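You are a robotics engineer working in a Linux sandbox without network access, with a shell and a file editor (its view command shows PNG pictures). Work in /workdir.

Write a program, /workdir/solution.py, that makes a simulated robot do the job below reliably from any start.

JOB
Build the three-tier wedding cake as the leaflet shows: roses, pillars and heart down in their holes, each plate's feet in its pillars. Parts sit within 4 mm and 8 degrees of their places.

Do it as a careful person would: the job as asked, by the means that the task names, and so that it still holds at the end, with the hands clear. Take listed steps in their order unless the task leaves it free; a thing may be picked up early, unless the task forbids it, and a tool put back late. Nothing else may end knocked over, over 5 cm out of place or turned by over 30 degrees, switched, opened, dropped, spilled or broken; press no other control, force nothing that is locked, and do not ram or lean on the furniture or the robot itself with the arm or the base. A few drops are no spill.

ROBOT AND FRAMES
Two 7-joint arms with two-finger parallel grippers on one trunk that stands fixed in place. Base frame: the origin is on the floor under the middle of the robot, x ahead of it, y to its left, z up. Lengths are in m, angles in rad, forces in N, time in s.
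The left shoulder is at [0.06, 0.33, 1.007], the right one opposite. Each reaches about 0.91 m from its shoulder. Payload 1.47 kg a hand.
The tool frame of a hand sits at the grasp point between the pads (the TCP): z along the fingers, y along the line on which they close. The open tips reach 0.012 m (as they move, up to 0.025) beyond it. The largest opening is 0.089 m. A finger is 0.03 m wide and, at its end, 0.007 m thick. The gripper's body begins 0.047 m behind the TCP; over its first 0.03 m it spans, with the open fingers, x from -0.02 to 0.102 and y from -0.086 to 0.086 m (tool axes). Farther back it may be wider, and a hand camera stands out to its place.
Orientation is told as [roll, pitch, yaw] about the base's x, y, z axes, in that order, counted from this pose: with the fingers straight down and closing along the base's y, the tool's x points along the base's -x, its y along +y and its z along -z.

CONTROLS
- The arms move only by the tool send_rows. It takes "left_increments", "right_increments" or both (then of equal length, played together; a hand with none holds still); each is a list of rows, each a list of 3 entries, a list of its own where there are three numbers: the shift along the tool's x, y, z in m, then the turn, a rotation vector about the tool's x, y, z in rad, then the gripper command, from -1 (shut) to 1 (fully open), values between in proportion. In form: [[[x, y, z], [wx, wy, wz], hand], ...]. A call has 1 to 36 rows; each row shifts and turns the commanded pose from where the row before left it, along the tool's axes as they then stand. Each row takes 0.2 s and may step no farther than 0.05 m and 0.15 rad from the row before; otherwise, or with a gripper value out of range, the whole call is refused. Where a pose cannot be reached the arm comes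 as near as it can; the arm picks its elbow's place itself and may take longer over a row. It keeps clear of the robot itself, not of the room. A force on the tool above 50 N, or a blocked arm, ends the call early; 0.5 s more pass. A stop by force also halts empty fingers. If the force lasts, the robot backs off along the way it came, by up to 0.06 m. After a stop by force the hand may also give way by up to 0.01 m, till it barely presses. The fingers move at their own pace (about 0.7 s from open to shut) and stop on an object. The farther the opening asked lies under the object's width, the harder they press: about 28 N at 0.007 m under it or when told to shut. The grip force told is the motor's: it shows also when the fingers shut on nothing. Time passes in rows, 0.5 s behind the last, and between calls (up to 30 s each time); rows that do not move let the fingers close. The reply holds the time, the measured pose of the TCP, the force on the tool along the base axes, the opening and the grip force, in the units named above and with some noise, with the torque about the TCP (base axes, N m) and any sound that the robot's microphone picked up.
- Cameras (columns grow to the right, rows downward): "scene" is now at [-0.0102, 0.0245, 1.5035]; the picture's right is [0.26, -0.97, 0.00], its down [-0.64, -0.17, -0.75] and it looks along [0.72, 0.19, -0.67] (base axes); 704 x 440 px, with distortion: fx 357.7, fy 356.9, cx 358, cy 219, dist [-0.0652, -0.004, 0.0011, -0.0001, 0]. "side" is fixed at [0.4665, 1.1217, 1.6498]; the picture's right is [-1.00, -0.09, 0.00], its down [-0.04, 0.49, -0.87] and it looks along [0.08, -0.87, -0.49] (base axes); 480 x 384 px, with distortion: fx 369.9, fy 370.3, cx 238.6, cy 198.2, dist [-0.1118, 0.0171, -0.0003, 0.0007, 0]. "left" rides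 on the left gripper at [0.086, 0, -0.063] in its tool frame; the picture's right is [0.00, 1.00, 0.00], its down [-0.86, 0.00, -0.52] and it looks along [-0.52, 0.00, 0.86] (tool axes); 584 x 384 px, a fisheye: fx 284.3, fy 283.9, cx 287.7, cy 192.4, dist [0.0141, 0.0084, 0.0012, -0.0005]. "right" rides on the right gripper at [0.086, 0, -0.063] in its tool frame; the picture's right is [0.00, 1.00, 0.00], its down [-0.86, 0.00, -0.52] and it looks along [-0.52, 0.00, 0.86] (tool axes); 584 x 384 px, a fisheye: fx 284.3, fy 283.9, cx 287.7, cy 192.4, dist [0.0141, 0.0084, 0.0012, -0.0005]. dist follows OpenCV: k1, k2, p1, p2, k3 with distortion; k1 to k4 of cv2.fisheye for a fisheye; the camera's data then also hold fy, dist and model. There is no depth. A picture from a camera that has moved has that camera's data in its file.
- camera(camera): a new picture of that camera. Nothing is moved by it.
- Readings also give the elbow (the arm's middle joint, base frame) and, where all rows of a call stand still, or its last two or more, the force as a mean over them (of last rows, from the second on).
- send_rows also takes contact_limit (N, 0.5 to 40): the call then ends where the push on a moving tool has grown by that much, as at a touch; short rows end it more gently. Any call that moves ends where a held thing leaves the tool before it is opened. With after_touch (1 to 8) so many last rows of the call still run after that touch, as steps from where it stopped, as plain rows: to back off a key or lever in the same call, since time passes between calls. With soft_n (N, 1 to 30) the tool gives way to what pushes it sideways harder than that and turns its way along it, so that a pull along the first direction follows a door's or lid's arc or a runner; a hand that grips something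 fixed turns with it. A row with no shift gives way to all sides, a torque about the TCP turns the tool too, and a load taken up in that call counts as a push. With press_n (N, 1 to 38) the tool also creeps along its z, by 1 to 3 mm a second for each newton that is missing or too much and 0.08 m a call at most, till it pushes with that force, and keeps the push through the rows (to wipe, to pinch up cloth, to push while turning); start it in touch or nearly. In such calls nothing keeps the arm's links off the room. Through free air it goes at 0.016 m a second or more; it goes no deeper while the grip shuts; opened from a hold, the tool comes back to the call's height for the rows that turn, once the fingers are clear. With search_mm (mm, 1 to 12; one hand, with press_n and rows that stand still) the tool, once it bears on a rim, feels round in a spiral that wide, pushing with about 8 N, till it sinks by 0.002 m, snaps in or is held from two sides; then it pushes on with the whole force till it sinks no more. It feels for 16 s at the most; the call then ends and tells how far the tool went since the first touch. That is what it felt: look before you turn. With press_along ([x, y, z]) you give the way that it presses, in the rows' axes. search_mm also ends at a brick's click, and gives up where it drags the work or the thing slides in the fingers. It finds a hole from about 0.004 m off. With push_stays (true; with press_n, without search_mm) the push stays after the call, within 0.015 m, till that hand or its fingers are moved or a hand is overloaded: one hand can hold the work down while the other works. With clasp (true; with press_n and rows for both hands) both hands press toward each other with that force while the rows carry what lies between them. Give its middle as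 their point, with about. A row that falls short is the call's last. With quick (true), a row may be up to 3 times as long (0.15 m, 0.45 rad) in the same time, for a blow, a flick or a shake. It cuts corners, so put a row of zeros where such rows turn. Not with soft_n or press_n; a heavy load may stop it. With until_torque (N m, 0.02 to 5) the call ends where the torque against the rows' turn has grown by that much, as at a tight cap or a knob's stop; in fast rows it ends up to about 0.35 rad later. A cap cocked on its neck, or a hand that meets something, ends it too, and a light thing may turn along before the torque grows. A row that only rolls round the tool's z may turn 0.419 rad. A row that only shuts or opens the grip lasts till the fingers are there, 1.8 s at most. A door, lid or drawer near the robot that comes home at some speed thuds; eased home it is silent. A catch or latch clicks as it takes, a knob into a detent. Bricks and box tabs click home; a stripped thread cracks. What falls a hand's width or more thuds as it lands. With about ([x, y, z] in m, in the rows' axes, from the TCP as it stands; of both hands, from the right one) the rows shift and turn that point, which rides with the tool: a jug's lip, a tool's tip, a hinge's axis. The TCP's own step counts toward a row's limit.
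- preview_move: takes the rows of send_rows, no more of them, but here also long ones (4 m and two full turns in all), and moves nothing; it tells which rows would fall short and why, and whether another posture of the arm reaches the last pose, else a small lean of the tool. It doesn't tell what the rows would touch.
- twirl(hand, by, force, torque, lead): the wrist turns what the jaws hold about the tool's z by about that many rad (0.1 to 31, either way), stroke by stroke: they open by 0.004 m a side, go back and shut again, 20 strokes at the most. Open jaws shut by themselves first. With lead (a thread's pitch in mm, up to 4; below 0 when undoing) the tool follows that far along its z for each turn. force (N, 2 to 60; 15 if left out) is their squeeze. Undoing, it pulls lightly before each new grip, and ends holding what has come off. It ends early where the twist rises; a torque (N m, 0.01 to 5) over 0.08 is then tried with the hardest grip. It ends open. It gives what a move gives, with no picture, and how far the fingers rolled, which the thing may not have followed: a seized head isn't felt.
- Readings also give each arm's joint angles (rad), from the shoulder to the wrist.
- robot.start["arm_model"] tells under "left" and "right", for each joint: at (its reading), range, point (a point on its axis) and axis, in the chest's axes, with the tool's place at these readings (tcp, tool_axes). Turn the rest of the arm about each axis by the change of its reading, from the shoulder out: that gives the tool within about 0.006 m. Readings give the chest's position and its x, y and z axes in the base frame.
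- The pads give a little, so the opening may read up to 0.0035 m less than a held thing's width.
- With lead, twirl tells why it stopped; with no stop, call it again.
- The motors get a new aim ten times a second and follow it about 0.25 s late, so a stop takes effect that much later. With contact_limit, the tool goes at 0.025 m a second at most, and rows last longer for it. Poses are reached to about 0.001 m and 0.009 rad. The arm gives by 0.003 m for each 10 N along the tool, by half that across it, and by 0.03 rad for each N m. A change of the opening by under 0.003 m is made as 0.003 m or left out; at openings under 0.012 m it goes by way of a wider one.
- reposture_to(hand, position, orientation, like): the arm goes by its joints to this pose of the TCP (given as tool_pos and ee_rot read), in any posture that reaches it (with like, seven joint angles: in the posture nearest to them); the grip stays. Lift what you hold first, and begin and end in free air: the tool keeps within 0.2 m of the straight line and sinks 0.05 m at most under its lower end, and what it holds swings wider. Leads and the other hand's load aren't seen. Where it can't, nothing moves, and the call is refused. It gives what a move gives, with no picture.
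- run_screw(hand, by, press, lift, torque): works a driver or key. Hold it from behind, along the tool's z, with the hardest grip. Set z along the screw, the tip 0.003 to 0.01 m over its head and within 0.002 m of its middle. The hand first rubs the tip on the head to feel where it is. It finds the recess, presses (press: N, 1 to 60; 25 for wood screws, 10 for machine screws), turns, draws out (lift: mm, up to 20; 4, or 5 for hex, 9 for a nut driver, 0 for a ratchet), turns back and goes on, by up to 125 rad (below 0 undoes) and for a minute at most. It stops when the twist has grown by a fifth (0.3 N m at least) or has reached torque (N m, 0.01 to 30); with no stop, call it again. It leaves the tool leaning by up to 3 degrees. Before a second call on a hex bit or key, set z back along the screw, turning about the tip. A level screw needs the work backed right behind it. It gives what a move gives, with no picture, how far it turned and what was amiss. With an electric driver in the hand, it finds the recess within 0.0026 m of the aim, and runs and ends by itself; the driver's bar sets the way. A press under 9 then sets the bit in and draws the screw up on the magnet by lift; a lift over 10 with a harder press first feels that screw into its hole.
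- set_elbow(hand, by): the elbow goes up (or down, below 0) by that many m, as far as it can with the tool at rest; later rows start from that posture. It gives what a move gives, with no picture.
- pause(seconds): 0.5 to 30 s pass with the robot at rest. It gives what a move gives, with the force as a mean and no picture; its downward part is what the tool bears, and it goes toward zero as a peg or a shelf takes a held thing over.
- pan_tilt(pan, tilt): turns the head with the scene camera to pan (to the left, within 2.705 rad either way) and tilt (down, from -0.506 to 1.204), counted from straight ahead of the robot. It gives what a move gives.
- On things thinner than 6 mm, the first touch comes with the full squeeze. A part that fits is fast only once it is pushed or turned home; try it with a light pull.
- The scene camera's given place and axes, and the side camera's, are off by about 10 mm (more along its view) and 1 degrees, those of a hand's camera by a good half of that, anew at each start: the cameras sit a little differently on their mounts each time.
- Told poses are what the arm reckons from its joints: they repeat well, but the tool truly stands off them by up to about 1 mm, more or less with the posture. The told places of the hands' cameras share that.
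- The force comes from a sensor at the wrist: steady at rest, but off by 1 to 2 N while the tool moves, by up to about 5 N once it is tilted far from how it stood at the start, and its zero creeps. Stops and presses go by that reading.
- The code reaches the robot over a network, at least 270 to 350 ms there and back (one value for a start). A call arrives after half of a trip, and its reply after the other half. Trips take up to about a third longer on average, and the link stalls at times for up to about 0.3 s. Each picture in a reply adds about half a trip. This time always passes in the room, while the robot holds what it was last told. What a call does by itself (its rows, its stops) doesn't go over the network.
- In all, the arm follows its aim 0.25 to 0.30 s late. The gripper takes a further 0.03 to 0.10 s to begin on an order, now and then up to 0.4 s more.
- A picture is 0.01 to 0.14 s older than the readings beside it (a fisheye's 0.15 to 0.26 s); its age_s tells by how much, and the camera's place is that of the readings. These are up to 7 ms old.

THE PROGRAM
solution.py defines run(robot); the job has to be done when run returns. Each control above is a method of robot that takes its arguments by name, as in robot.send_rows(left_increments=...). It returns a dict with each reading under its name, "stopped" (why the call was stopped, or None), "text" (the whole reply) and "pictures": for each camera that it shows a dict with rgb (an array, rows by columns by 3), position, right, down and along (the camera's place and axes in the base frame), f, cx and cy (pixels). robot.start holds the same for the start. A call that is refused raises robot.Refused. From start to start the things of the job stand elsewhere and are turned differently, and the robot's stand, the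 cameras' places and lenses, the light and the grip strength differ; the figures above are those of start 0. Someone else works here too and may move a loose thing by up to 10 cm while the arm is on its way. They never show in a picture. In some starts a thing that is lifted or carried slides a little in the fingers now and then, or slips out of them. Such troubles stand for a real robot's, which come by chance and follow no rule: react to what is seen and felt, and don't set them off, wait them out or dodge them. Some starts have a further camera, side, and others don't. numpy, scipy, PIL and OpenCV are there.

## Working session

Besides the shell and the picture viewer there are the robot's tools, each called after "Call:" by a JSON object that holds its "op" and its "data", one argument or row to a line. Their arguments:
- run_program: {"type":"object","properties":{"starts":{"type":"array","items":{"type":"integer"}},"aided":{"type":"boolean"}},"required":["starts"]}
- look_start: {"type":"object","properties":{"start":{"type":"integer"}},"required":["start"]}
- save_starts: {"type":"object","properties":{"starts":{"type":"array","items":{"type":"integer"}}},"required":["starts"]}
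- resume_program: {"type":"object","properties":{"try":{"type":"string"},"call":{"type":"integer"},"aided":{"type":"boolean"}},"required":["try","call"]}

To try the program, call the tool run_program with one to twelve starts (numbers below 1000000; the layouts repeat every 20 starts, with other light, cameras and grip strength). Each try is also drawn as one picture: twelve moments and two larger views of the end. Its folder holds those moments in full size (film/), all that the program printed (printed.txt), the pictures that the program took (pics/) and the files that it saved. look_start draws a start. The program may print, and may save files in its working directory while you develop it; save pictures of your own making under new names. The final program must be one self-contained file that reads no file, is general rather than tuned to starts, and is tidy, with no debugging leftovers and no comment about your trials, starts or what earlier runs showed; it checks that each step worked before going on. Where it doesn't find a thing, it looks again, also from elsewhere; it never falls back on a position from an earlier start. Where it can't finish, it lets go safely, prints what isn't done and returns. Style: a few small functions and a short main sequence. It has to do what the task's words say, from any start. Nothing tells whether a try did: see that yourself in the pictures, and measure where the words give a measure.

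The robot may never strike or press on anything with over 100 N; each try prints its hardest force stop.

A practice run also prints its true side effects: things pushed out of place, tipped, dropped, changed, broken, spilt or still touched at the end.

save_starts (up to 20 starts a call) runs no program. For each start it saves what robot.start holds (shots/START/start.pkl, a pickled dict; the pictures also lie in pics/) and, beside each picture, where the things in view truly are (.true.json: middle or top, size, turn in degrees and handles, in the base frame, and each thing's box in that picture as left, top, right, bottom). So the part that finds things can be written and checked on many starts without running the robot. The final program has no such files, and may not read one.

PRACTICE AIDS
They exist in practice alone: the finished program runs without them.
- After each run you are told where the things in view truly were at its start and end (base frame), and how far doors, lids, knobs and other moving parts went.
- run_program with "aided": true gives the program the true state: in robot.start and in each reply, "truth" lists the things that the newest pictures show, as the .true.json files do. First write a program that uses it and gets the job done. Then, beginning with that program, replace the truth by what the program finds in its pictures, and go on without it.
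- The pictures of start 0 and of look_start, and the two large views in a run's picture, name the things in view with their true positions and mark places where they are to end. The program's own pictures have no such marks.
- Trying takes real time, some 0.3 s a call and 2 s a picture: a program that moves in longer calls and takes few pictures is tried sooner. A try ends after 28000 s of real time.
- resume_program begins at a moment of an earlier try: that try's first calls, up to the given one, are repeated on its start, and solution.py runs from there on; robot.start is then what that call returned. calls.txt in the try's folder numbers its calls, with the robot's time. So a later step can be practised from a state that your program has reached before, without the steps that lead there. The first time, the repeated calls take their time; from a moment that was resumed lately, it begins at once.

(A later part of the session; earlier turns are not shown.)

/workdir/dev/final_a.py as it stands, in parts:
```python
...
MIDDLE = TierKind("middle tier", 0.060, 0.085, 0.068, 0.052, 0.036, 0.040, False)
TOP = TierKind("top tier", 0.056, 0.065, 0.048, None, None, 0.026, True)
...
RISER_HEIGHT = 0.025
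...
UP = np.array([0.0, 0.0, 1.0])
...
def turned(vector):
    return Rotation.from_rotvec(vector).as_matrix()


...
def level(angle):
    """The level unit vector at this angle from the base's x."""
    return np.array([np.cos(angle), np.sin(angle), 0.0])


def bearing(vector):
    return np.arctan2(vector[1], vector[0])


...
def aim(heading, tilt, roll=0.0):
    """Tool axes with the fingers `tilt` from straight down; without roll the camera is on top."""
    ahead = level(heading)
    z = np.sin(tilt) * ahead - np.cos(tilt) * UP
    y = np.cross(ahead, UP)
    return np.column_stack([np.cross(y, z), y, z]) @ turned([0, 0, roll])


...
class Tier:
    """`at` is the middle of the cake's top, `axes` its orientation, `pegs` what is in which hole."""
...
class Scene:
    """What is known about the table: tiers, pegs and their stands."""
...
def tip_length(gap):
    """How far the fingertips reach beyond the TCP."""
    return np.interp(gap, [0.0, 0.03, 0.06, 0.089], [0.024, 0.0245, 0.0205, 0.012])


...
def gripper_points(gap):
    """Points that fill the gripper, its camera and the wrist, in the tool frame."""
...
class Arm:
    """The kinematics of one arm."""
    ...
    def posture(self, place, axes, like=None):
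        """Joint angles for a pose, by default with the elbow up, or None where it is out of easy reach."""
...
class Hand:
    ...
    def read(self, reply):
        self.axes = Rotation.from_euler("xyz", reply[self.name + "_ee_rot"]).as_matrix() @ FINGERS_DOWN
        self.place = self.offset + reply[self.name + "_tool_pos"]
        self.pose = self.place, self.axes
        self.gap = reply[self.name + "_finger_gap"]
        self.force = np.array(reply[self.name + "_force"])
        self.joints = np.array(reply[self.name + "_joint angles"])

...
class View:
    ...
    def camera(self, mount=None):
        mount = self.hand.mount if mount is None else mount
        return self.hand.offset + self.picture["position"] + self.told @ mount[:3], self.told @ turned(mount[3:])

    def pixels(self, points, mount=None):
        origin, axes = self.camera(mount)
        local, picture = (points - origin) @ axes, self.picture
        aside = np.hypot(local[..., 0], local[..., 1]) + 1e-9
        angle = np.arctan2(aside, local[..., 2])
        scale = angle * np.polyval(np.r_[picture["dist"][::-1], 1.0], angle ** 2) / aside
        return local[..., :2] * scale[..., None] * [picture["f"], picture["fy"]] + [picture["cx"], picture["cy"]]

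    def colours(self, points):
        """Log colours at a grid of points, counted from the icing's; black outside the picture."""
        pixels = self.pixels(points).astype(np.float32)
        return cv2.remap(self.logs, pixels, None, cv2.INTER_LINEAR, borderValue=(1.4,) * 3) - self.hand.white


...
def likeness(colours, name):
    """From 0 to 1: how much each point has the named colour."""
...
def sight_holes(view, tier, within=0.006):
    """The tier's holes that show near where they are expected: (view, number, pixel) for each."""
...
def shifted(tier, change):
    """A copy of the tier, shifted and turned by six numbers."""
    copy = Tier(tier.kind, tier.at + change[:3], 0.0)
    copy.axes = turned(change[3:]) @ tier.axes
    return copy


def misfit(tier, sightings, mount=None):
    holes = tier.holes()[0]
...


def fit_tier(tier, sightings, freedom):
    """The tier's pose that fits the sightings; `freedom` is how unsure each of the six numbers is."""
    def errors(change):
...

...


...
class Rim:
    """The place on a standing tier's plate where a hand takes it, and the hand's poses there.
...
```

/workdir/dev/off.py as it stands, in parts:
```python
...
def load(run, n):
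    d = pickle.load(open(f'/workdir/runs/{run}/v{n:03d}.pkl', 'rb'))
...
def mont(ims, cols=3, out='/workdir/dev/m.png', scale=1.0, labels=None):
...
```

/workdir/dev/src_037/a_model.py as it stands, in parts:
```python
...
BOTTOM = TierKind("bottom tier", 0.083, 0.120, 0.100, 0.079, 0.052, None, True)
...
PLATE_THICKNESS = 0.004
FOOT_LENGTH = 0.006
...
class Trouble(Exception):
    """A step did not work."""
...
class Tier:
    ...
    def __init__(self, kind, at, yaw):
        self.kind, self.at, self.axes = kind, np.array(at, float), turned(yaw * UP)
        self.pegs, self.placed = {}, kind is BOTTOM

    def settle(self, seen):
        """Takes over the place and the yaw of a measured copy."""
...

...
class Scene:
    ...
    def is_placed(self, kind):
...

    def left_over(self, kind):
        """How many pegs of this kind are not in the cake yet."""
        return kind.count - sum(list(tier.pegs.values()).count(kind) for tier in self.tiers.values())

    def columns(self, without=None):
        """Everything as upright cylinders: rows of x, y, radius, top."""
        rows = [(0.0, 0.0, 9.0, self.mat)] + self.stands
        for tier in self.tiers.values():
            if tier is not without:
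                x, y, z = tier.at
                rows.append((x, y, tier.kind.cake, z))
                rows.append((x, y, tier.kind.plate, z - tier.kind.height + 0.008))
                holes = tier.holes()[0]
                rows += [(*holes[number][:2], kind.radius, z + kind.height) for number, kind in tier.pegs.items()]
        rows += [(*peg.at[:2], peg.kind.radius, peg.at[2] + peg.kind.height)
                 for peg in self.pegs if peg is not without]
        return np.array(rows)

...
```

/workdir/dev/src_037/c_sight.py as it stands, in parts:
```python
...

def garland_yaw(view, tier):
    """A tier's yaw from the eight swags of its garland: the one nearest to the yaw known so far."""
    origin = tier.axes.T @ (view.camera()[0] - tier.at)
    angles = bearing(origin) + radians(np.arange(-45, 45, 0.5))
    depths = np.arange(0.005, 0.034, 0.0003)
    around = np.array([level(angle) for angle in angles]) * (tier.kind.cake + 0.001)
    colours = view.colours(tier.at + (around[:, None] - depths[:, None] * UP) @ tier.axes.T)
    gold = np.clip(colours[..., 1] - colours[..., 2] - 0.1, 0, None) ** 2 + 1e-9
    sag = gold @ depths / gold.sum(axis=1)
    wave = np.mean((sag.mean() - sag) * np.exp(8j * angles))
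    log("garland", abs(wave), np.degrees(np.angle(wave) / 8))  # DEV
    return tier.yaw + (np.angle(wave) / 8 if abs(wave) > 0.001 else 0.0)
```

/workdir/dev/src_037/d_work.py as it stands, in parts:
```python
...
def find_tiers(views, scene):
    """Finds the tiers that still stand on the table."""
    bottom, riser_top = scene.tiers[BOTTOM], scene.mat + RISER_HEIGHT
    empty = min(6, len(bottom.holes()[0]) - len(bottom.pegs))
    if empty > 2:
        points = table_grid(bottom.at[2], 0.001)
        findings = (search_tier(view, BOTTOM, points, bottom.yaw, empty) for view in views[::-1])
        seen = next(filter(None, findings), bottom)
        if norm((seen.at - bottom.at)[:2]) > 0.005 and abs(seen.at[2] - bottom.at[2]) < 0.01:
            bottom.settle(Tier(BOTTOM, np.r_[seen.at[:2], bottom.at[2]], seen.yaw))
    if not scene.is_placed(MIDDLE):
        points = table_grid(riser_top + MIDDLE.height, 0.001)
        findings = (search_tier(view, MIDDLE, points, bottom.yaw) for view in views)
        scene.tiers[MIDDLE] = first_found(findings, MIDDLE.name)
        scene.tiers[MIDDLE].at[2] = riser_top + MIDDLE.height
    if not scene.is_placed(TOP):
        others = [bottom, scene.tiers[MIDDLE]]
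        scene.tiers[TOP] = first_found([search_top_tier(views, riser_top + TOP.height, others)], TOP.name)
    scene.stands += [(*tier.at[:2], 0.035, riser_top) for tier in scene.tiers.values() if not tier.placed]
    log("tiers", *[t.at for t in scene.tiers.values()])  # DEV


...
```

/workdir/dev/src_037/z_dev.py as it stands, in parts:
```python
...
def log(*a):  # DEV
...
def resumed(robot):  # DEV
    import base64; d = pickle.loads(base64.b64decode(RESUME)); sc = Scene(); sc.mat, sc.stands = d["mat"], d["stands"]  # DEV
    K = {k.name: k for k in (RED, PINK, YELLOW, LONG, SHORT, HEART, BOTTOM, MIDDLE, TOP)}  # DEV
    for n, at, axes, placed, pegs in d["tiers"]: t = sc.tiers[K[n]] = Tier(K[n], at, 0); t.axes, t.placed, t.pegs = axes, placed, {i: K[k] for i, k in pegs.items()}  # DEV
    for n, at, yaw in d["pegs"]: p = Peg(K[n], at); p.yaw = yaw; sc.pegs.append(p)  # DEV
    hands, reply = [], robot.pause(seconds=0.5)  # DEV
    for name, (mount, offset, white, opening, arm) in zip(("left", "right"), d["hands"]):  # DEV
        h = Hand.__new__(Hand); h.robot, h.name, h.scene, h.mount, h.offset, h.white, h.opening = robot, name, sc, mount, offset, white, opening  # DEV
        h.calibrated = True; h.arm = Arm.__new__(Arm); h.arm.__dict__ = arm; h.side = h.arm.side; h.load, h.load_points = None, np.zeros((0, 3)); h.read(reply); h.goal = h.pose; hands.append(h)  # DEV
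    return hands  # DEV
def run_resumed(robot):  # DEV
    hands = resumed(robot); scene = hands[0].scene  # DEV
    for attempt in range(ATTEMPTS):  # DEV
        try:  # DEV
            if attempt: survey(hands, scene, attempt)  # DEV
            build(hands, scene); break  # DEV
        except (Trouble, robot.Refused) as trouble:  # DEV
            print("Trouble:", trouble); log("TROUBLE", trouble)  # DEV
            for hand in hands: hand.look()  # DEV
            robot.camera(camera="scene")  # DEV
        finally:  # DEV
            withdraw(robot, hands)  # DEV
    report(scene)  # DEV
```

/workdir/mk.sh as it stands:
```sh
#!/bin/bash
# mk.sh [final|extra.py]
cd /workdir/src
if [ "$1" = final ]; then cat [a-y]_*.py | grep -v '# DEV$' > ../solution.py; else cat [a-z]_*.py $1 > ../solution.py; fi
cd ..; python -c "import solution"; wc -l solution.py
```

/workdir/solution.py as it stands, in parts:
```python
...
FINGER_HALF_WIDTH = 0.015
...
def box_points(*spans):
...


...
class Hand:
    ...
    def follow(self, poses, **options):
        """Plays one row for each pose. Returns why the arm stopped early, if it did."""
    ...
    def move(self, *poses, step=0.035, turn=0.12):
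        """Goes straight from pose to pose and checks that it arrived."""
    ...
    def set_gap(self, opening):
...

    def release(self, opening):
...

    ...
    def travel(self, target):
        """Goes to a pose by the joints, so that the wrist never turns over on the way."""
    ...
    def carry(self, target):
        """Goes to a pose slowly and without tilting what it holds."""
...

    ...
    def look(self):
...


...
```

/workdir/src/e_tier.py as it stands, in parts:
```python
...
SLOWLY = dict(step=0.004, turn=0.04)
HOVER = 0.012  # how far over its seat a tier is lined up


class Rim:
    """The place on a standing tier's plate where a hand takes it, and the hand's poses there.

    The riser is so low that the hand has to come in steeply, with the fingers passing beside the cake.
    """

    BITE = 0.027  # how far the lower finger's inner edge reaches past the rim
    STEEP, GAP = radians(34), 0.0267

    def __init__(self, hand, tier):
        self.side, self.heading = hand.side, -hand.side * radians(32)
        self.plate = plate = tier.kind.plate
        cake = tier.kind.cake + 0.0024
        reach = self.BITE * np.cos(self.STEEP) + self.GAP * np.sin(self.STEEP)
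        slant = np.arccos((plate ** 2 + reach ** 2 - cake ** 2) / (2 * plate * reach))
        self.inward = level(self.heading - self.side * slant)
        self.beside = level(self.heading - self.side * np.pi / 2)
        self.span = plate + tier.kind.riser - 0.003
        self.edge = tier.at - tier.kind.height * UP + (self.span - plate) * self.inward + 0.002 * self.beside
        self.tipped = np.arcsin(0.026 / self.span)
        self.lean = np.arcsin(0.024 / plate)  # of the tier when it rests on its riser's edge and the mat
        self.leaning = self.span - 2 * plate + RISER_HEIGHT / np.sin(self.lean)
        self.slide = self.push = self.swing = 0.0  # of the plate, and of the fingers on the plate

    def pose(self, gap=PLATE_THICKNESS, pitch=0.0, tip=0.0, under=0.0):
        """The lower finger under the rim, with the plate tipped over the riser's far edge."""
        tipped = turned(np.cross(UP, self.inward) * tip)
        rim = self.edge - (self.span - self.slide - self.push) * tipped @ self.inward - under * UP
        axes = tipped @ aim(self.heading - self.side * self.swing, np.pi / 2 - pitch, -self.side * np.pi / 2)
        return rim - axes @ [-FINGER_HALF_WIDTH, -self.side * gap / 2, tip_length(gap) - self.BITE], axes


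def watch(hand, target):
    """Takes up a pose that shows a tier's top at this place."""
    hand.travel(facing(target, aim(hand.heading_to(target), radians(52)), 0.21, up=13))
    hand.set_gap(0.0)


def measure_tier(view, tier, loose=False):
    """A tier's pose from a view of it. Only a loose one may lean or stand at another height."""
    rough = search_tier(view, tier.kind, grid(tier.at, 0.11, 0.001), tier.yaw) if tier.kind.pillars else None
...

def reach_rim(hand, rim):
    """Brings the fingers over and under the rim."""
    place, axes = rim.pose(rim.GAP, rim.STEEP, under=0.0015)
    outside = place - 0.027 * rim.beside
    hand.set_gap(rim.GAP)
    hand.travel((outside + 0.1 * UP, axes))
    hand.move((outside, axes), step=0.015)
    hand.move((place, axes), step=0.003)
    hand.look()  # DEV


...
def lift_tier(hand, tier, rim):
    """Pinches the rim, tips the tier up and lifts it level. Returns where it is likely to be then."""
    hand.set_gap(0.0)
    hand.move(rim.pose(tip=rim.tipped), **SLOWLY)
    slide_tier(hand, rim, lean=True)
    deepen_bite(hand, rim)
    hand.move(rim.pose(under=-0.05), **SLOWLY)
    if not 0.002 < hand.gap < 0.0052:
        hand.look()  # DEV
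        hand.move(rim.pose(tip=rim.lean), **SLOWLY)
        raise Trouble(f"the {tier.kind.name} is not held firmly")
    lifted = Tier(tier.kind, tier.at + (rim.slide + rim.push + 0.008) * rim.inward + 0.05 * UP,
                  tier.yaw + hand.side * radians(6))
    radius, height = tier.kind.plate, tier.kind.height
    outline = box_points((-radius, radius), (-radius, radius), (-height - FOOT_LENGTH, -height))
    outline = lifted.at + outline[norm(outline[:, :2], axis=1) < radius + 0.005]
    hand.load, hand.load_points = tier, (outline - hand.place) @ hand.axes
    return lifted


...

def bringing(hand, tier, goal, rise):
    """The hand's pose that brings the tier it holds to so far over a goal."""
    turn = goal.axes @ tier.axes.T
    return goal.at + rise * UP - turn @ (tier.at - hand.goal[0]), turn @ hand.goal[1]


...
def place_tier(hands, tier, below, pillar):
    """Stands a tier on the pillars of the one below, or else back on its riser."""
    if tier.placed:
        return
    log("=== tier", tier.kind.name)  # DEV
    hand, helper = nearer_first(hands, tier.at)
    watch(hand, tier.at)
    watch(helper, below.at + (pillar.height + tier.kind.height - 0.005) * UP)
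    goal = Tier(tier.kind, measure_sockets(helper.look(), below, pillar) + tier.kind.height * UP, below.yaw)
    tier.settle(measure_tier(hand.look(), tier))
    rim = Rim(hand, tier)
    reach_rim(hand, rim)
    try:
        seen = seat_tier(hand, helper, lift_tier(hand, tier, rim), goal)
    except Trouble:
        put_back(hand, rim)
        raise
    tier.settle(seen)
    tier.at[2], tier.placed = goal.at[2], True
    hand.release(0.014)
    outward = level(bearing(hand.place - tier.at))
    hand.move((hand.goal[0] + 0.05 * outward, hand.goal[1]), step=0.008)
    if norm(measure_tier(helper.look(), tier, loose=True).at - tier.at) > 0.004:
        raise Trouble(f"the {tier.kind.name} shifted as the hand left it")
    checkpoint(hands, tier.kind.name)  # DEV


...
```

```bash
cd /workdir && ./mk.sh >/dev/null && cat > dev/w1.py <<'E'
import sys; sys.path.insert(0,'/workdir/dev')
from off import *
from solution import *
d=pickle.load(open('/workdir/runs/038_start88883/state_short_pillar.pkl','rb'))
def arm(i):
    a=Arm.__new__(Arm); a.__dict__=d['hands'][i][4]; return a
mat=d['mat']
def resting(tier, downhill, lean):
    kind, turn = tier.kind, np.cross(UP, downhill) * lean
    edge = kind.riser * downhill - kind.height * UP
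    top = (RISER_HEIGHT / np.sin(lean) - kind.plate) * downhill + kind.height * UP
    return shifted(tier, np.r_[edge + turned(turn) @ top, turn])
for kind,side,at in ((TOP,-1,[0.828,-0.234]),(MIDDLE,1,[0.83,0.292])):
    hand=types.SimpleNamespace(side=side); A=arm(side<0)
    t0=Tier(kind,np.r_[at,mat+RISER_HEIGHT+kind.height],0)
    r=Rim(hand,t0); r.slide=r.leaning; r.push=0.095*kind.plate; r.swing=radians(12)
    def clear(pose,gap):
        P=pose[0]+gripper_points(gap)@pose[1].T
        return (P[:,2].min()-mat)*1e3, np.maximum(norm(P[:,:2]-at,axis=1)-kind.riser,P[:,2]-mat-RISER_HEIGHT).min()*1e3
    print(kind.name,'nominal',np.round(clear(r.pose(0.012,radians(3),r.lean,0.0025),0.012),1),np.round(clear(r.pose(tip=r.lean),0.004),1))
    for lean in (19,15,12):
      for D in (60,90,115,140):
        t=resting(t0,level(-side*radians(D)),radians(lean)); n=t.axes[:,2]; out=[]
        for pitch in (3,9,15,21):
          best=None
          for head in range(20,110,6):
            h=-side*radians(head); slant=radians(38.6 if kind is TOP else 42.7)
            T=turned(np.cross(UP,level(bearing(n)))*radians(lean))
            rim=t.at-kind.height*n-(kind.plate+0.0035)*T@level(h-side*slant)-0.0025*UP
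            gap=0.011+0.027*np.tan(radians(pitch))
            axes=T@aim(h,np.pi/2-radians(pitch),-side*np.pi/2)
            pose=rim-axes@[-0.015,-side*gap/2,tip_length(gap)-0.027],axes
            c=clear(pose,gap)
            if (best is None or min(c)>min(best[1])) and A.posture(*pose) is not None: best=head,c
          out.append('%d:%s'%(best[0],np.round(best[1]).astype(int)) if best else None)
        print(lean,D,out)
E
python dev/w1.py; cp dev/final_a.py solution.py
```

```text
top tier nominal [ 7.  -0.2] [5.5 2.7]
19 60 ['44:[3 7]', '50:[ 9 10]', '50:[16 10]', '50:[16 10]']
19 90 ['56:[3 0]', '62:[10  0]', '62:[17  0]', '62:[19  0]']
19 115 ['62:[-1 -2]', '56:[3 0]', '32:[-2  0]', '26:[0 2]']
19 140 ['62:[-10   1]', '68:[-2 -1]', '62:[ 1 -3]', '50:[-1  3]']
15 60 ['38:[-9 -4]', '44:[-3  1]', '50:[3 7]', '50:[8 7]']
15 90 ['44:[-11 -11]', '62:[-3 -9]', '62:[ 4 -8]', '62:[11 -8]']
15 115 ['62:[-12 -11]', '50:[-10  -8]', '38:[-8 -9]', '32:[-5 -4]']
15 140 ['68:[-18  -6]', '68:[-12  -9]', '62:[-9 -8]', '56:[-6 -3]']
12 60 ['38:[-18 -12]', '44:[-12  -5]', '44:[-6 -5]', '44:[ 1 -5]']
12 90 ['44:[-20 -16]', '44:[-14 -15]', '20:[-13 -13]', '20:[ -7 -15]']
12 115 ['68:[-20 -16]', '68:[-14 -15]', '44:[-14 -13]', '32:[-12  -6]']
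12 140 ['68:[-25 -10]', '74:[-18 -13]', '74:[-12 -14]', '62:[-10 -11]']
middle tier nominal [2.1 0.4] [0.7 3. ]
19 60 ['50:[14 14]', '50:[20 14]', '50:[27 15]', '50:[27 15]']
19 90 ['38:[13 11]', '20:[12 12]', '32:[23 11]', '38:[32  9]']
19 115 ['56:[11 11]', '50:[14 12]', '62:[25 11]', '26:[12 11]']
19 140 ['56:[-1 13]', '62:[ 8 11]', '62:[13  9]', '50:[12 11]']
15 60 ['38:[1 2]', '44:[7 6]', '44:[13  6]', '44:[19  6]']
15 90 ['44:[0 0]', '44:[ 6 -1]', '20:[ 5 -1]', '44:[19 -2]']
15 115 ['56:[-3  0]', '62:[ 4 -1]', '44:[ 4 -1]', '26:[2 1]']
15 140 ['56:[-12   3]', '62:[-4  1]', '62:[ 1 -1]', '50:[1 1]']
12 60 ['38:[-10  -7]', '44:[-5  0]', '44:[2 0]', '44:[8 0]']
12 90 ['38:[-12 -10]', '38:[ -6 -10]', '20:[-5 -9]', '20:[  1 -11]']
12 115 ['62:[-12 -10]', '62:[ -7 -10]', '44:[-5 -9]', '26:[-6 -1]']
12 140 ['62:[-19  -4]', '62:[-14  -7]', '68:[-6 -9]', '56:[-4 -5]']
```

```bash
cd /workdir && ./mk.sh >/dev/null && cat > dev/w2.py <<'E'
import sys; sys.path.insert(0,'/workdir/dev')
from off import *
from solution import *
import re,time
def resting(tier, downhill, lean):
    kind, turn = tier.kind, np.cross(UP, downhill) * lean
    edge = kind.riser * downhill - kind.height * UP
    top = (RISER_HEIGHT / np.sin(lean) - kind.plate) * downhill + kind.height * UP
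    return shifted(tier, np.r_[edge + turned(turn) @ top, turn])
def profile(view,tier):
    a=bearing(tier.axes.T@(view.camera()[0]-tier.at))+radians(np.arange(-60,61,3))
    hs=np.arange(0,0.03,0.002)
    P=np.array([level(x) for x in a])[:,None]*(tier.kind.cake+0.0005)+(hs[:,None]-tier.kind.height)*UP
    return likeness(view.colours(tier.at+P@tier.axes.T),'petal').mean(axis=0).round(1)
def ribbon_score(view, tier):
    angles = bearing(tier.axes.T @ (view.camera()[0] - tier.at)) + radians(np.arange(-60, 61, 6))
    around = np.array([level(angle) for angle in angles]) * tier.kind.cake
    heights = np.array([0.004,0.012,0.016,0.024]) - tier.kind.height
    pink = likeness(view.colours(tier.at + (around[:, None] + heights[:, None] * UP) @ tier.axes.T), "petal")
    return pink.mean(axis=0) @ [-0.5, 0.5, 0.5, -0.5]
for run,kind in (('045_start88883',TOP),('046_start88883',MIDDLE)):
    L=open(f'/workdir/runs/{run}/log.txt').read()
    at=np.array(re.search(r'measured .*?\[(.*?)\]',L).group(1).split(),float)
    t=Tier(kind,at,radians(-2)); v0,v=load(run,2),load(run,4)
    print(profile(v0,t), ribbon_score(v0,t), ribbon_score(v,t))
    t0=time.time()
    c=[(ribbon_score(v,resting(t,level(radians(a)),radians(l))),a,l) for a in range(0,360,3) for l in np.arange(10,26,0.5)]
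    c.sort(reverse=True); print(np.round(c[:3],2).tolist(),time.time()-t0)
    r=resting(t,level(radians(c[0][1])),radians(c[0][2])); print(r.at,r.at-0.03*r.axes[:,2])
    s=sight_holes(v,r,0.012); print(len(s),misfit(r,s).round(1))
    f=fit_tier(r,s,np.array([0.005,0.005,0.002,0.03,0.03,0.2])); print(f.at,f.at-0.03*f.axes[:,2],np.degrees([np.arccos(f.axes[2,2]),bearing(f.axes[:,2]),f.yaw]))
E
python dev/w2.py; cp dev/final_a.py solution.py
```

```text
[0.  0.  0.  0.  0.  0.  0.1 0.3 0.5 0.6 0.7 0.7 0.6 0.4 0.2] 0.2894387901760638 0.002672649919986725
[[0.76, 102.0, 17.5], [0.49, 102.0, 17.0], [0.42, 99.0, 17.5]] 0.8758101463317871
[ 0.8155 -0.175   0.811 ] [ 0.8174 -0.1838  0.7823]
1 [-0.1 -4.1]
[ 0.8122 -0.1758  0.8107] [ 0.814  -0.1847  0.782 ] [ 17.5    102.      -1.3759]
[0.2 0.3 0.3 0.3 0.3 0.3 0.2 0.2 0.1 0.  0.  0.  0.  0.  0. ] -0.05919049493968487 -0.009543982334434986
[[0.54, 264.0, 14.5], [0.42, 267.0, 15.0], [0.37, 264.0, 15.0]] 0.8272550106048584
[0.8234 0.2232 0.8173] [0.8242 0.2307 0.7882]
8 [ 8.2  3.3 -0.6 -6.2 -7.5  2.6  3.6  9.5  4.1 -0.9 -4.7 -2.4 -1.4  6.2  5.4  6. ]
[0.8254 0.2235 0.8173] [0.8263 0.2312 0.7883] [ 14.8897 -96.2837   5.6154]
```

```bash
cd /workdir && ./mk.sh >/dev/null && grep -h -E "measured|picture" runs/045_start88883/log.txt runs/046_start88883/log.txt; cat > dev/w3.py <<'E'
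import sys; sys.path.insert(0,'/workdir/dev')
from off import *
from solution import *
ims=[]
for run,kind,at in (('045_start88883',TOP,[0.828,-0.2338,0.819]),('046_start88883',MIDDLE,[0.8307,0.2922,0.8229])):
    t=Tier(kind,at,0); v=load(run,2); im=v.picture['rgb'].copy()
    for h,r in ((0.004,kind.plate),(0.007,kind.cake),(0.016,kind.cake),(kind.height,kind.cake)):
        for p in v.pixels(t.at+np.array([level(a) for a in radians(np.arange(0,360,10))])*r+(h-kind.height)*UP): cv2.circle(im,tuple(np.round(p).astype(int)),1,(0,255,0),-1)
    ims.append(im[20:280,150:440])
mont(ims,2,scale=1.7)
E
python dev/w3.py; cp dev/final_a.py solution.py
```

```text
   picture 1 left
   picture 2 right
measured top tier [ 0.828  -0.2338  0.819 ] [ 0.      0.     -1.1261] 1 0.0
   picture 3 right
   picture 4 right
   picture 1 right
   picture 2 left
measured middle tier [0.8307 0.2922 0.8229] [ 0.      0.0001 -1.8283] 8 0.1883
   picture 3 left
   picture 4 left
```

View /workdir/dev/m.png

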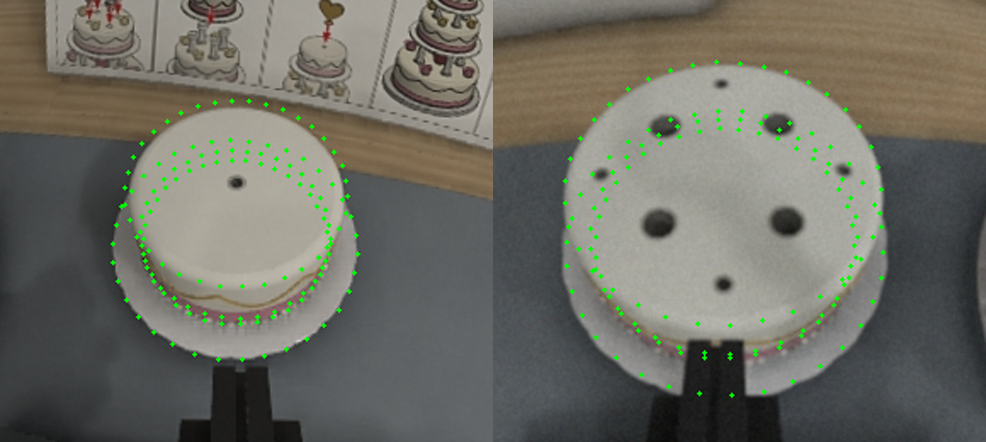

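```bash
cd /workdir && python - <<'E'
p='src/e_tier.py'; s=open(p).read()
def swap(a,b,new):
    global s
    i,j=s.index(a),s.index(b); s=s[:i]+new+s[j:]
swap("class Rim:","def watch(",'''class Rim:
    """The place on a standing tier's plate where a hand takes it, and the hand's poses there.

    The riser is so low that the hand has to come in steeply, with the fingers passing beside the cake.
    """

    BITE = 0.027  # how far the lower finger's inner edge reaches past the rim

    def __init__(self, hand, tier, heading=radians(32), steep=radians(34)):
        self.kind, self.side, self.heading = tier.kind, hand.side, -hand.side * heading
        self.steep, self.gap = steep, max(0.016, 0.0085 + self.BITE * np.tan(steep))
        plate, cake = tier.kind.plate, tier.kind.cake + 0.0024
        reach = self.BITE * np.cos(steep) + self.gap * np.sin(steep)
        slant = np.arccos((plate ** 2 + reach ** 2 - cake ** 2) / (2 * plate * reach))
        self.inward = self.downhill = level(self.heading - self.side * slant)
        self.span = plate + tier.kind.riser - 0.003
        beside = level(self.heading - self.side * np.pi / 2)
        self.pivot = tier.at - tier.kind.height * UP + (self.span - plate) * self.inward + 0.002 * beside
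        self.lean = self.slide = self.push = self.swing = 0.0  # of the plate, and of the fingers on the plate

    def pose(self, tip=0.0, rise=0.0, gap=PLATE_THICKNESS, pitch=0.0):
        """The lower finger under the rim, with the plate tipped about the pivot."""
        tipped = turned(np.cross(UP, self.downhill) * tip)
        rim = self.pivot - (self.span - self.slide - self.push) * tipped @ self.inward + rise * UP
        axes = tipped @ aim(self.heading - self.side * self.swing, np.pi / 2 - pitch, -self.side * np.pi / 2)
        return rim - axes @ [-FINGER_HALF_WIDTH, -self.side * gap / 2, tip_length(gap) - self.BITE], axes

    def around(self):
        """The open fingers over and under the rim, as the plate rests now."""
        return self.pose(self.lean, -0.0025 if self.lean else -0.0015, self.gap, self.steep)


class LeaningRim(Rim):
    """The same for a tier that leans on its riser."""

    def __init__(self, hand, tier, heading, steep):
        super().__init__(hand, tier, heading, steep)
        normal = tier.axes[:, 2]
        self.downhill, self.lean = level(bearing(normal)), np.arccos(normal[2])
        self.pivot, self.span = tier.at - tier.kind.height * normal, tier.kind.plate


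''')
swap("def reach_rim(","def bringing(",'''def slid_off(tier, downhill, lean):
    """A copy of a tier that has slid this way till it rests on its riser's edge and the mat."""
    kind, turn = tier.kind, np.cross(UP, downhill) * lean
    edge = kind.riser * downhill - kind.height * UP
    top = (RISER_HEIGHT / np.sin(lean) - kind.plate) * downhill + kind.height * UP
    return shifted(tier, np.r_[edge + turned(turn) @ top, turn])


def measure_lean(view, tier):
    """The pose of a tier that leans on its riser, or None if it stands on it."""
    poses = [slid_off(tier, level(radians(angle)), radians(lean))
             for angle, lean in product(range(0, 360, 3), np.arange(11, 26, 0.5))]
    best = max([tier] + poses, key=lambda pose: outline_score(view, pose))
    log("lean", outline_score(view, best), outline_score(view, tier), best.at, np.degrees([np.arccos(best.axes[2, 2]), bearing(best.axes[:, 2])]))  # DEV
    if best is tier:
        return None
    sightings = sight_holes(view, best, 0.012)
    if not sightings:
        raise Trouble(f"the {tier.kind.name} is not at its riser any more")
    return fit_tier(best, sightings, np.array([0.005, 0.005, 0.002, 0.03, 0.03, 0.2]))


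def choose_rim(hand, tier):
    """Looks at a waiting tier and chooses where to take it."""
    view = hand.look()
    leaning = tier.handled and measure_lean(view, tier)
    if not leaning:
        tier.settle(measure_tier(view, tier))
        return Rim(hand, tier)
    options = []
    for heading, steep in product(radians(np.arange(20, 57, 6)), radians(np.arange(3, 28, 6))):
        rim = LeaningRim(hand, leaning, heading, steep)
        gaps = hand.gaps(rim.around(), rim.gap, tier)
        if gaps[0] > 0.001 and gaps.min() > -0.004 and hand.arm.posture(*rim.around()) is not None:
            options.append((min(gaps.min(), 0.003) - 0.01 * steep, rim))
    if not options:
        raise Trouble(f"the {tier.kind.name} lies too low for the fingers")
    log("leaning", leaning.at, np.degrees([np.arccos(leaning.axes[2, 2]), bearing(leaning.axes[:, 2]), leaning.yaw]), [(round(o[0] * 1e3, 1), np.degrees([o[1].heading, o[1].steep]).round().tolist()) for o in sorted(options, key=lambda o: -o[0])[:3]])  # DEV
    return max(options, key=lambda option: option[0])[1]


def reach_rim(hand, rim):
    """Brings the fingers over and under the rim."""
    place, axes = rim.around()
    outside = place + 0.027 * axes[:, 0]
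    hand.set_gap(rim.gap)
    hand.travel((outside + 0.1 * UP, axes))
    hand.move((outside, axes), step=0.015)
    hand.move((place, axes), step=0.003)
    hand.look()  # DEV


def lean_tier(hand, rim):
    """Tips the pinched tier up and slides it over its riser's edge till it leans on the mat."""
    hand.move(rim.pose(np.arcsin(0.026 / rim.span)), **SLOWLY)
    rim.lean, rim.steep, rim.gap = np.arcsin(0.024 / rim.kind.plate), radians(3), 0.012
    slide = rim.span - 2 * rim.kind.plate + RISER_HEIGHT / np.sin(rim.lean)
    for rim.slide, tip in ((slide / 2, rim.lean - radians(1.5)), (slide, rim.lean)):
        hand.move(rim.pose(tip), **SLOWLY)


def deepen_bite(hand, rim):
    """Takes the leaning tier's rim again over its whole width, till a trial lift leaves it firm."""
    for push in 0.095 * rim.kind.plate + np.array([0.0, 0.003, 0.006]):
        poses = []
        for rim.push, rim.swing in np.linspace((rim.push, rim.swing), (push, radians(12)), 4):
            poses.append(rim.around())
        hand.opening = rim.gap
        hand.move(*poses, step=0.002, turn=0.025)
        hand.opening = 0.0
        hand.move(rim.pose(rim.lean))
        hand.move(rim.pose(rim.lean / 2, 0.02), **SLOWLY)
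        log("NOTE bite", push, hand.gap) if push > 0.096 * rim.kind.plate or hand.gap > 0.0042 else None  # DEV
        if hand.gap < 0.0044:
            return
        hand.move(rim.pose(rim.lean), **SLOWLY)


def lift_tier(hand, tier, rim):
    """Pinches the rim and lifts the tier level. Returns where it is likely to be then."""
    kind, tier.handled = tier.kind, True
    hand.set_gap(0.0)
    if not rim.lean:
        lean_tier(hand, rim)
        deepen_bite(hand, rim)
    hand.move(rim.pose(rise=LIFT), **SLOWLY)
    if not 0.002 < hand.gap < 0.0052:
        hand.look()  # DEV
        raise Trouble(f"the {kind.name} is not held firmly")
    plate = rim.pivot + (kind.plate - rim.span + rim.slide + rim.push + 0.006) * rim.inward + LIFT * UP
    outline = box_points((-kind.plate, kind.plate), (-kind.plate, kind.plate), (-FOOT_LENGTH, 0.0))
    outline = plate + outline[norm(outline[:, :2], axis=1) < kind.plate + 0.005]
    hand.load, hand.load_points = tier, (outline - hand.place) @ hand.axes
    return Tier(kind, plate + kind.height * UP, tier.yaw + hand.side * radians(4))


def put_back(hand, rim):
    """Rests the tier on its riser again, if the fingers still have it, and draws them out."""
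    hand.set_gap(0.0)
    if hand.gap > 0.002:
        if hand.load:
            hand.carry(rim.pose(rise=LIFT))
        hand.move(rim.around(), **SLOWLY)
    hand.release(rim.gap)
    hand.move((hand.goal[0] + 0.027 * hand.goal[1][:, 0], hand.goal[1]), step=0.006)


''')
s=s.replace("HOVER = 0.012 ","LIFT = 0.05  # how far a tier is lifted before it is carried\nHOVER = 0.012 ")
s=s.replace("""    tier.settle(measure_tier(hand.look(), tier))
    rim = Rim(hand, tier)
""","""    rim = choose_rim(hand, tier)
""")
open(p,'w').write(s)

p='src/a_model.py'; s=open(p).read()
s=s.replace("self.pegs, self.placed = {}, kind is BOTTOM","self.pegs, self.placed, self.handled = {}, kind is BOTTOM, False")
s=s.replace('''    def left_over(''','''    def is_untouched(self, kind):
        return kind not in self.tiers or not self.tiers[kind].handled

    def left_over(''')
s=s.replace("""Everything as upright cylinders: rows of x, y, radius, top.""","""Everything as upright cylinders, the mat first: rows of x, y, radius, top.""")
open(p,'w').write(s)

p='src/d_work.py'; s=open(p).read()
s=s.replace("if not scene.is_placed(MIDDLE):","if scene.is_untouched(MIDDLE):").replace("if not scene.is_placed(TOP):","if scene.is_untouched(TOP):")
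s=s.replace("scene.stands += [(*tier.at[:2], 0.035, riser_top) for tier in scene.tiers.values() if not tier.placed]","scene.stands += [(*tier.at[:2], tier.kind.riser, riser_top) for tier in scene.tiers.values() if not tier.placed]")
s=s.replace('"""Finds the tiers that still stand on the table."""','"""Finds the tiers that no hand has moved yet."""')
open(p,'w').write(s)

p='src/c_sight.py'; s=open(p).read()
s=s.replace('''def garland_yaw(''','''def outline_score(view, tier):
    """How well white ends at the outlines of a tier's top and plate."""
    kind, around = tier.kind, np.array([level(angle) for angle in radians(np.arange(0, 360, 10))])
    rings = np.array([around * (radius + margin) - depth * UP for margin in (-0.004, 0.004)
                      for radius, depth in ((kind.cake, 0.003), (kind.plate, kind.height - 0.002))])
    return likeness(view.colours(tier.at + rings @ tier.axes.T), "white").mean(axis=1) @ [1, 1, -1, -1]


def garland_yaw(''')
open(p,'w').write(s)

p='src/z_dev.py'; s=open(p).read()
s=s.replace("t.axes, t.placed, t.pegs = axes, placed, {i: K[k] for i, k in pegs.items()}  # DEV","t.axes, t.placed, t.pegs = axes, placed, {i: K[k] for i, k in pegs.items()}; t.handled = placed and n != BOTTOM.name  # DEV")
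s=s.replace("""    hands, reply = [], robot.pause""","""    sc.stands = [s for s in sc.stands if s[2] != 0.035] + [(*t.at[:2], t.kind.riser, sc.mat + RISER_HEIGHT) for t in sc.tiers.values() if not t.placed]  # DEV
    hands, reply = [], robot.pause""")
open(p,'w').write(s)
E
./mk.sh && cat > dev/w4.py <<'E'
import sys; sys.path.insert(0,'/workdir/dev')
from off import *
from solution import *
for run,kind,at in (('045_start88883',TOP,[0.828,-0.2338,0.819]),('046_start88883',MIDDLE,[0.8307,0.2922,0.8229])):
    t=Tier(kind,at,radians(-2))
    for n in (2,4):
        f=measure_lean(load(run,n),t)
        if f: print('  fit',f.at,np.degrees([np.arccos(f.axes[2,2]),bearing(f.axes[:,2]),f.yaw]))
E
python dev/w4.py
cat > src/x10.py <<'E'


_lift, DROPS = lift_tier, [1]
def lift_tier(hand, tier, rim):
    lifted = _lift(hand, tier, rim)
    if DROPS[0]:
        DROPS[0] -= 1
        hand.opening = 0.03; hand.follow([hand.goal])
        hand.move((hand.goal[0] - 0.02 * rim.inward, hand.goal[1]), step=0.01)
        raise Trouble("practice drop")
    return lifted
E
python dev/res.py 038_start88883 short_pillar x10.py
```

```text
1332 solution.py
lean 1.2956 1.2956 [ 0.828  -0.2338  0.819 ] [0. 0.]
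lean 1.1094 0.0258 [ 0.8159 -0.1766  0.8113] [ 18. 102.]
  fit [ 0.8119 -0.176   0.8111] [ 18.     102.      -1.3399]
lean 0.9633 0.9633 [0.8307 0.2922 0.8229] [0. 0.]
lean 1.0308 0.0119 [0.8271 0.2229 0.8173] [ 14.5 -93. ]
  fit [0.8255 0.2235 0.8173] [ 14.8805 -96.3039   5.6117]
1343 solution.py
['397 687.2 s send_rows']
```

Call:
{"op": "resume_program", "data": {
  "try": "038_start88883",
  "call": 397
}}

```text
start 88883: the program ran to its end; ended at 1064 s after 248 calls; force stops 0; side effects: none; picture: runs/047_start88883/film.png
truly, at the start (base frame, m): bottom cake tier middle [0.776, 0.03, 0.779], turned -92.0 degrees; pink sugar rose middle [0.614, -0.37, 0.762], turned -92.0 degrees; pink sugar rose middle [0.615, -0.31, 0.762], turned -92.0 degrees; pink sugar rose middle [0.617, -0.25, 0.762], turned -92.0 degrees; pink sugar rose middle [0.619, -0.19, 0.762], turned -92.0 degrees; large red sugar rose middle [0.621, -0.13, 0.765], turned -92.0 degrees; long pillar middle [0.686, 0.208, 0.783], turned -92.0 degrees; long pillar middle [0.688, 0.27, 0.783], turned -92.0 degrees; long pillar middle [0.69, 0.332, 0.783], turned -92.0 degrees; long pillar middle [0.692, 0.394, 0.783], turned -92.0 degrees; middle cake tier middle [0.829, 0.294, 0.79], turned -92.0 degrees; small yellow sugar rose middle [0.684, -0.372, 0.76], turned -92.0 degrees; small yellow sugar rose middle [0.685, -0.312, 0.76], turned -92.0 degrees; small yellow sugar rose middle [0.687, -0.252, 0.76], turned -92.0 degrees; small yellow sugar rose middle [0.689, -0.192, 0.76], turned -92.0 degrees; short pillar middle [0.621, 0.21, 0.773], turned -92.0 degrees
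truly, at the end (base frame, m): bottom cake tier middle [0.776, 0.03, 0.779], turned -92.0 degrees; pink sugar rose middle [0.697, 0.032, 0.822], turned -53.0 degrees; pink sugar rose middle [0.773, -0.048, 0.822], turned -77.0 degrees; pink sugar rose middle [0.779, 0.109, 0.822], turned -69.0 degrees; pink sugar rose middle [0.855, 0.028, 0.822], turned -82.0 degrees; long pillar middle [0.812, -0.007, 0.843], turned -117.0 degrees; long pillar middle [0.739, -0.005, 0.843], turned -118.0 degrees; long pillar middle [0.741, 0.068, 0.843], turned -120.0 degrees; middle cake tier middle [0.776, 0.031, 0.913], turned -92.0 degrees; small yellow sugar rose middle [0.724, 0.033, 0.945], turned -59.0 degrees; small yellow sugar rose middle [0.775, -0.021, 0.945], turned -70.0 degrees; small yellow sugar rose middle [0.778, 0.083, 0.945], turned -70.0 degrees; small yellow sugar rose middle [0.827, 0.029, 0.945], turned -115.0 degrees; short pillar middle [0.801, 0.004, 0.958], turned -77.0 degrees; short pillar middle [0.803, 0.055, 0.958], turned -106.0 degrees; short pillar middle [0.75, 0.006, 0.958], turned -130.0 degrees
Trouble: practice drop
Trouble: the top tier lies too low for the fingers
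Trouble: the top tier lies too low for the fingers
Trouble: the top tier lies too low for the fingers
Trouble: the top tier lies too low for the fingers
Trouble: the top tier lies too low for the fingers
Not in place: 1 x heart, top tier
```

```bash
cd /workdir && cat > dev/tl.sh <<'E'
#!/bin/bash
grep -E "NOTE|TROUBLE|held|tier (down|error)|^lean|stopped|REFUSED|route" runs/$1/log.txt | cut -c1-${2:-200}
E
chmod +x dev/tl.sh; dev/tl.sh 047_start88883
```

```text
NOTE bite 0.0062 0.0043
TROUBLE practice drop
lean 1.0917 0.0346 [ 0.8222 -0.1739  0.811 ] [17.5 96. ]
TROUBLE the top tier lies too low for the fingers
lean 1.1412 0.0545 [ 0.8222 -0.1739  0.811 ] [17.5 96. ]
TROUBLE the top tier lies too low for the fingers
lean 1.1717 0.0599 [ 0.8222 -0.1739  0.811 ] [17.5 96. ]
TROUBLE the top tier lies too low for the fingers
lean 1.0791 0.0248 [ 0.8222 -0.1739  0.811 ] [17.5 96. ]
TROUBLE the top tier lies too low for the fingers
lean 1.1506 0.0431 [ 0.8222 -0.1739  0.811 ] [17.5 96. ]
TROUBLE the top tier lies too low for the fingers
```

```bash
cd /workdir && ./mk.sh >/dev/null && cat > dev/w5.py <<'E'
import sys; sys.path.insert(0,'/workdir/dev')
from off import *
from solution import *
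d=pickle.load(open('/workdir/runs/038_start88883/state_short_pillar.pkl','rb'))
A=Arm.__new__(Arm); A.__dict__=d['hands'][1][4]; mat=d['mat']
hand=types.SimpleNamespace(side=-1)
t0=Tier(TOP,[0.828,-0.2338,0.819],0)
sc=Scene(); sc.mat=mat; sc.stands=[(0.828,-0.2338,0.026,mat+0.025)]+[s for s in d['stands'] if s[2]!=0.035]
for D,lean in ((96,17.5),(140,19),(83,21.7)):
  t=slid_off(t0,level(radians(D)),radians(lean)); print(D,lean)
  for head in range(8,63,12):
    out=[]
    for steep in (3,9,15,21,27,33):
        r=LeaningRim(hand,t,radians(head),radians(steep)); p=r.around()
        g=sc.gaps(p[0]+gripper_points(r.gap)@p[1].T)*1e3
        out.append('%3d %3d %3d%s'%(g[0],g[1],g[2:].min(),' ' if A.posture(*p) is not None else 'x'))
    print('%3d'%head,' | '.join(out))
E
python dev/w5.py; cp dev/final_a.py solution.py
```

```text
96 17.5
  8 -16  -1 -27  | -11  -3 -18  |  -6  -6 -13  |   0  -5  -7  |   5  -4  -6  |  12  -6  -3 
 20 -11  -3 -17x |  -6  -3  -9  |  -1  -5  -4  |   4  -7   3  |  11  -9   8  |  13  -8  13 
 32  -7  -5  -9  |  -2  -6   1  |   3  -6   7  |   9  -7  12  |  15  -9  20  |  13 -10  29 
 44  -4  -5   0  |   0  -6   9  |   6  -7  16  |  13  -7  25  |  15  -7  29  |  13  -6  38 
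 56  -2  -4  14  |   2  -3  25  |   8  -3  32  |  15  -2  38  |  13  -3  43  |  12  -2  52 
140 19
  8 -58  20 -34  | -35  19 -32  | -29  17 -30  | -24  16 -29  | -18  14 -20  | -12  11 -22 
 20 -42  13 -34  | -26  12 -31  | -22  13 -25  | -16  13 -20  | -10  13 -14  |  -4  13  -8 
 32 -24   5 -34x | -19   5 -30x | -14   5 -22x |  -9   5 -13  |  -3   6  -5  |   3   8   0 
 44 -17   0 -30  | -12   0 -17  |  -7   0  -6  |  -2   0  -1  |   4   0   4  |  10   1  14 
 56 -11   1  -5  |  -6   0  -2  |  -1  -2   5  |   4  -4  16  |  10  -2  19  |  16  -3  23 
83 21.7
  8   0   6 -11  |   4   5  -3  |   9   2   1  |  15   1   6  |  22   3   6  |  22   2  14 
 20   4   4   0  |   9   5   5  |  14   2  12  |  21   1  18  |  24   2  21  |  22   2  21 
 32   7   4   7  |  13   4  16  |  19   2  20  |  25   3  28  |  23   3  32  |  22   3  37 
 44   9   4  18  |  15   5  24  |  21   6  33  |  23   6  36  |  21   6  45  |  20   7  52 
 56  10   8  33  |  16   9  40  |  22  10  47  |  21   9  52  |  19  10  58  |  18  11  62 
```

```bash
cd /workdir && python - <<'E'
p='src/e_tier.py'; s=open(p).read()
def swap(a,b,new):
    global s
    i,j=s.index(a),s.index(b); s=s[:i]+new+s[j:]
swap("class Rim:","def watch(",'''class Rim:
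    """The place on a standing tier's plate where a hand takes it, and the hand's poses there.

    The riser is so low that the hand has to come in steeply, with the fingers passing beside the cake.
    """

    BITE = 0.027  # how far the lower finger's inner edge reaches past the rim

    def __init__(self, hand, tier, heading=radians(32), steep=radians(34)):
        self.kind, self.side, self.heading = tier.kind, hand.side, -hand.side * heading
        self.steep, self.gap = steep, max(0.016, 0.0085 + self.BITE * np.tan(steep))
        plate, cake = tier.kind.plate, tier.kind.cake + 0.0024
        reach = self.BITE * np.cos(steep) + self.gap * np.sin(steep)
        slant = np.arccos((plate ** 2 + reach ** 2 - cake ** 2) / (2 * plate * reach))
        self.inward = level(self.heading - self.side * slant)
        self.span = plate + tier.kind.riser - 0.003
        beside = level(self.heading - self.side * np.pi / 2)
        self.edge = tier.at - tier.kind.height * UP + (self.span - plate) * self.inward + 0.002 * beside
        self.lean = self.slide = self.push = self.swing = 0.0  # of the plate, and of the fingers on the plate

    def pose(self, tip=0.0, rise=0.0, gap=PLATE_THICKNESS, pitch=0.0):
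        """The lower finger under the rim, with the plate tipped over the riser's far edge."""
        tipped = turned(np.cross(UP, self.inward) * tip)
        rim = self.edge - (self.span - self.slide - self.push) * tipped @ self.inward + rise * UP
        axes = tipped @ aim(self.heading - self.side * self.swing, np.pi / 2 - pitch, -self.side * np.pi / 2)
        return rim - axes @ [-FINGER_HALF_WIDTH, -self.side * gap / 2, tip_length(gap) - self.BITE], axes

    def around(self):
        """The open fingers over and under the rim, as the plate rests now."""
        return self.pose(self.lean, -0.0025 if self.lean else -0.0015, self.gap, self.steep)


''')
swap("def choose_rim(","def lean_tier(",'''def choose_rim(hand, tier):
    """Looks at a waiting tier. Returns where to take it, and the hand's pose for that."""
    view = hand.look()
    leaning = tier.handled and measure_lean(view, tier)
    if not leaning:
        tier.settle(measure_tier(view, tier))
        rim = Rim(hand, tier)
        return rim, rim.around()
    options, tilt = [], leaning.axes @ turned(-leaning.yaw * UP)
    for heading, steep in product(radians((32, 38, 44, 50)), radians((10, 16, 22, 28, 34))):
        rim = Rim(hand, tier, heading, steep)
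        place, axes = rim.around()
        entry = leaning.at + tilt @ (place - tier.at - 0.006 * rim.inward), tilt @ axes
        gaps = hand.gaps(entry, rim.gap, tier)
        if gaps[0] > 0.002 and gaps.min() > -0.004 and hand.arm.posture(*entry) is not None:
            options.append((min(gaps.min(), 0.002) - 0.01 * (heading + steep), rim, entry))
    if not options:
        raise Trouble(f"the {tier.kind.name} lies too low for the fingers")
    log("leaning", leaning.at, np.degrees([np.arccos(leaning.axes[2, 2]), bearing(leaning.axes[:, 2]), leaning.yaw]), [(np.degrees([o[1].heading, o[1].steep]).round().tolist(), round(float(hand.gaps(o[2], o[1].gap, tier).min()) * 1e3, 1)) for o in sorted(options, key=lambda o: -o[0])[:3]])  # DEV
    return max(options, key=lambda option: option[0])[1:]


def reach_rim(hand, rim, entry):
    """Brings the fingers over and under the rim."""
    place, axes = entry
    outside = place + 0.027 * axes[:, 0]
    hand.set_gap(rim.gap)
    hand.travel((outside + 0.1 * UP, axes))
    hand.move((outside, axes), step=0.015)
    hand.move(entry, step=0.003)
    hand.look()  # DEV


''')
s=s.replace("""    if not rim.lean:
        lean_tier(hand, rim)
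        deepen_bite(hand, rim)
""","""    lean_tier(hand, rim)
    deepen_bite(hand, rim)
""")
s=s.replace("""    plate = rim.pivot + (kind.plate - rim.span + rim.slide + rim.push + 0.006) * rim.inward + LIFT * UP
""","""    plate = tier.at + (rim.slide + rim.push + 0.008) * rim.inward + (LIFT - kind.height) * UP
""").replace("hand.side * radians(4))","hand.side * radians(6))")
s=s.replace("""    rim = choose_rim(hand, tier)
    reach_rim(hand, rim)
""","""    rim, entry = choose_rim(hand, tier)
    reach_rim(hand, rim, entry)
""")
s=s.replace('''    hand.move(rim.pose(np.arcsin(0.026 / rim.span)), **SLOWLY)
''','''    hand.move(rim.pose(np.arcsin(0.026 / rim.span)), **SLOWLY)
    if hand.gap < 0.002:
        raise Trouble(f"the {rim.kind.name}'s rim was not gripped")
''')
open(p,'w').write(s)
E
sed -i 's/for attempt in range(ATTEMPTS):  # DEV/for attempt in range(3):  # DEV/' src/z_dev.py
python dev/res.py 038_start88883 short_pillar x10.py
```

```text
1337 solution.py
['397 687.2 s send_rows']
```

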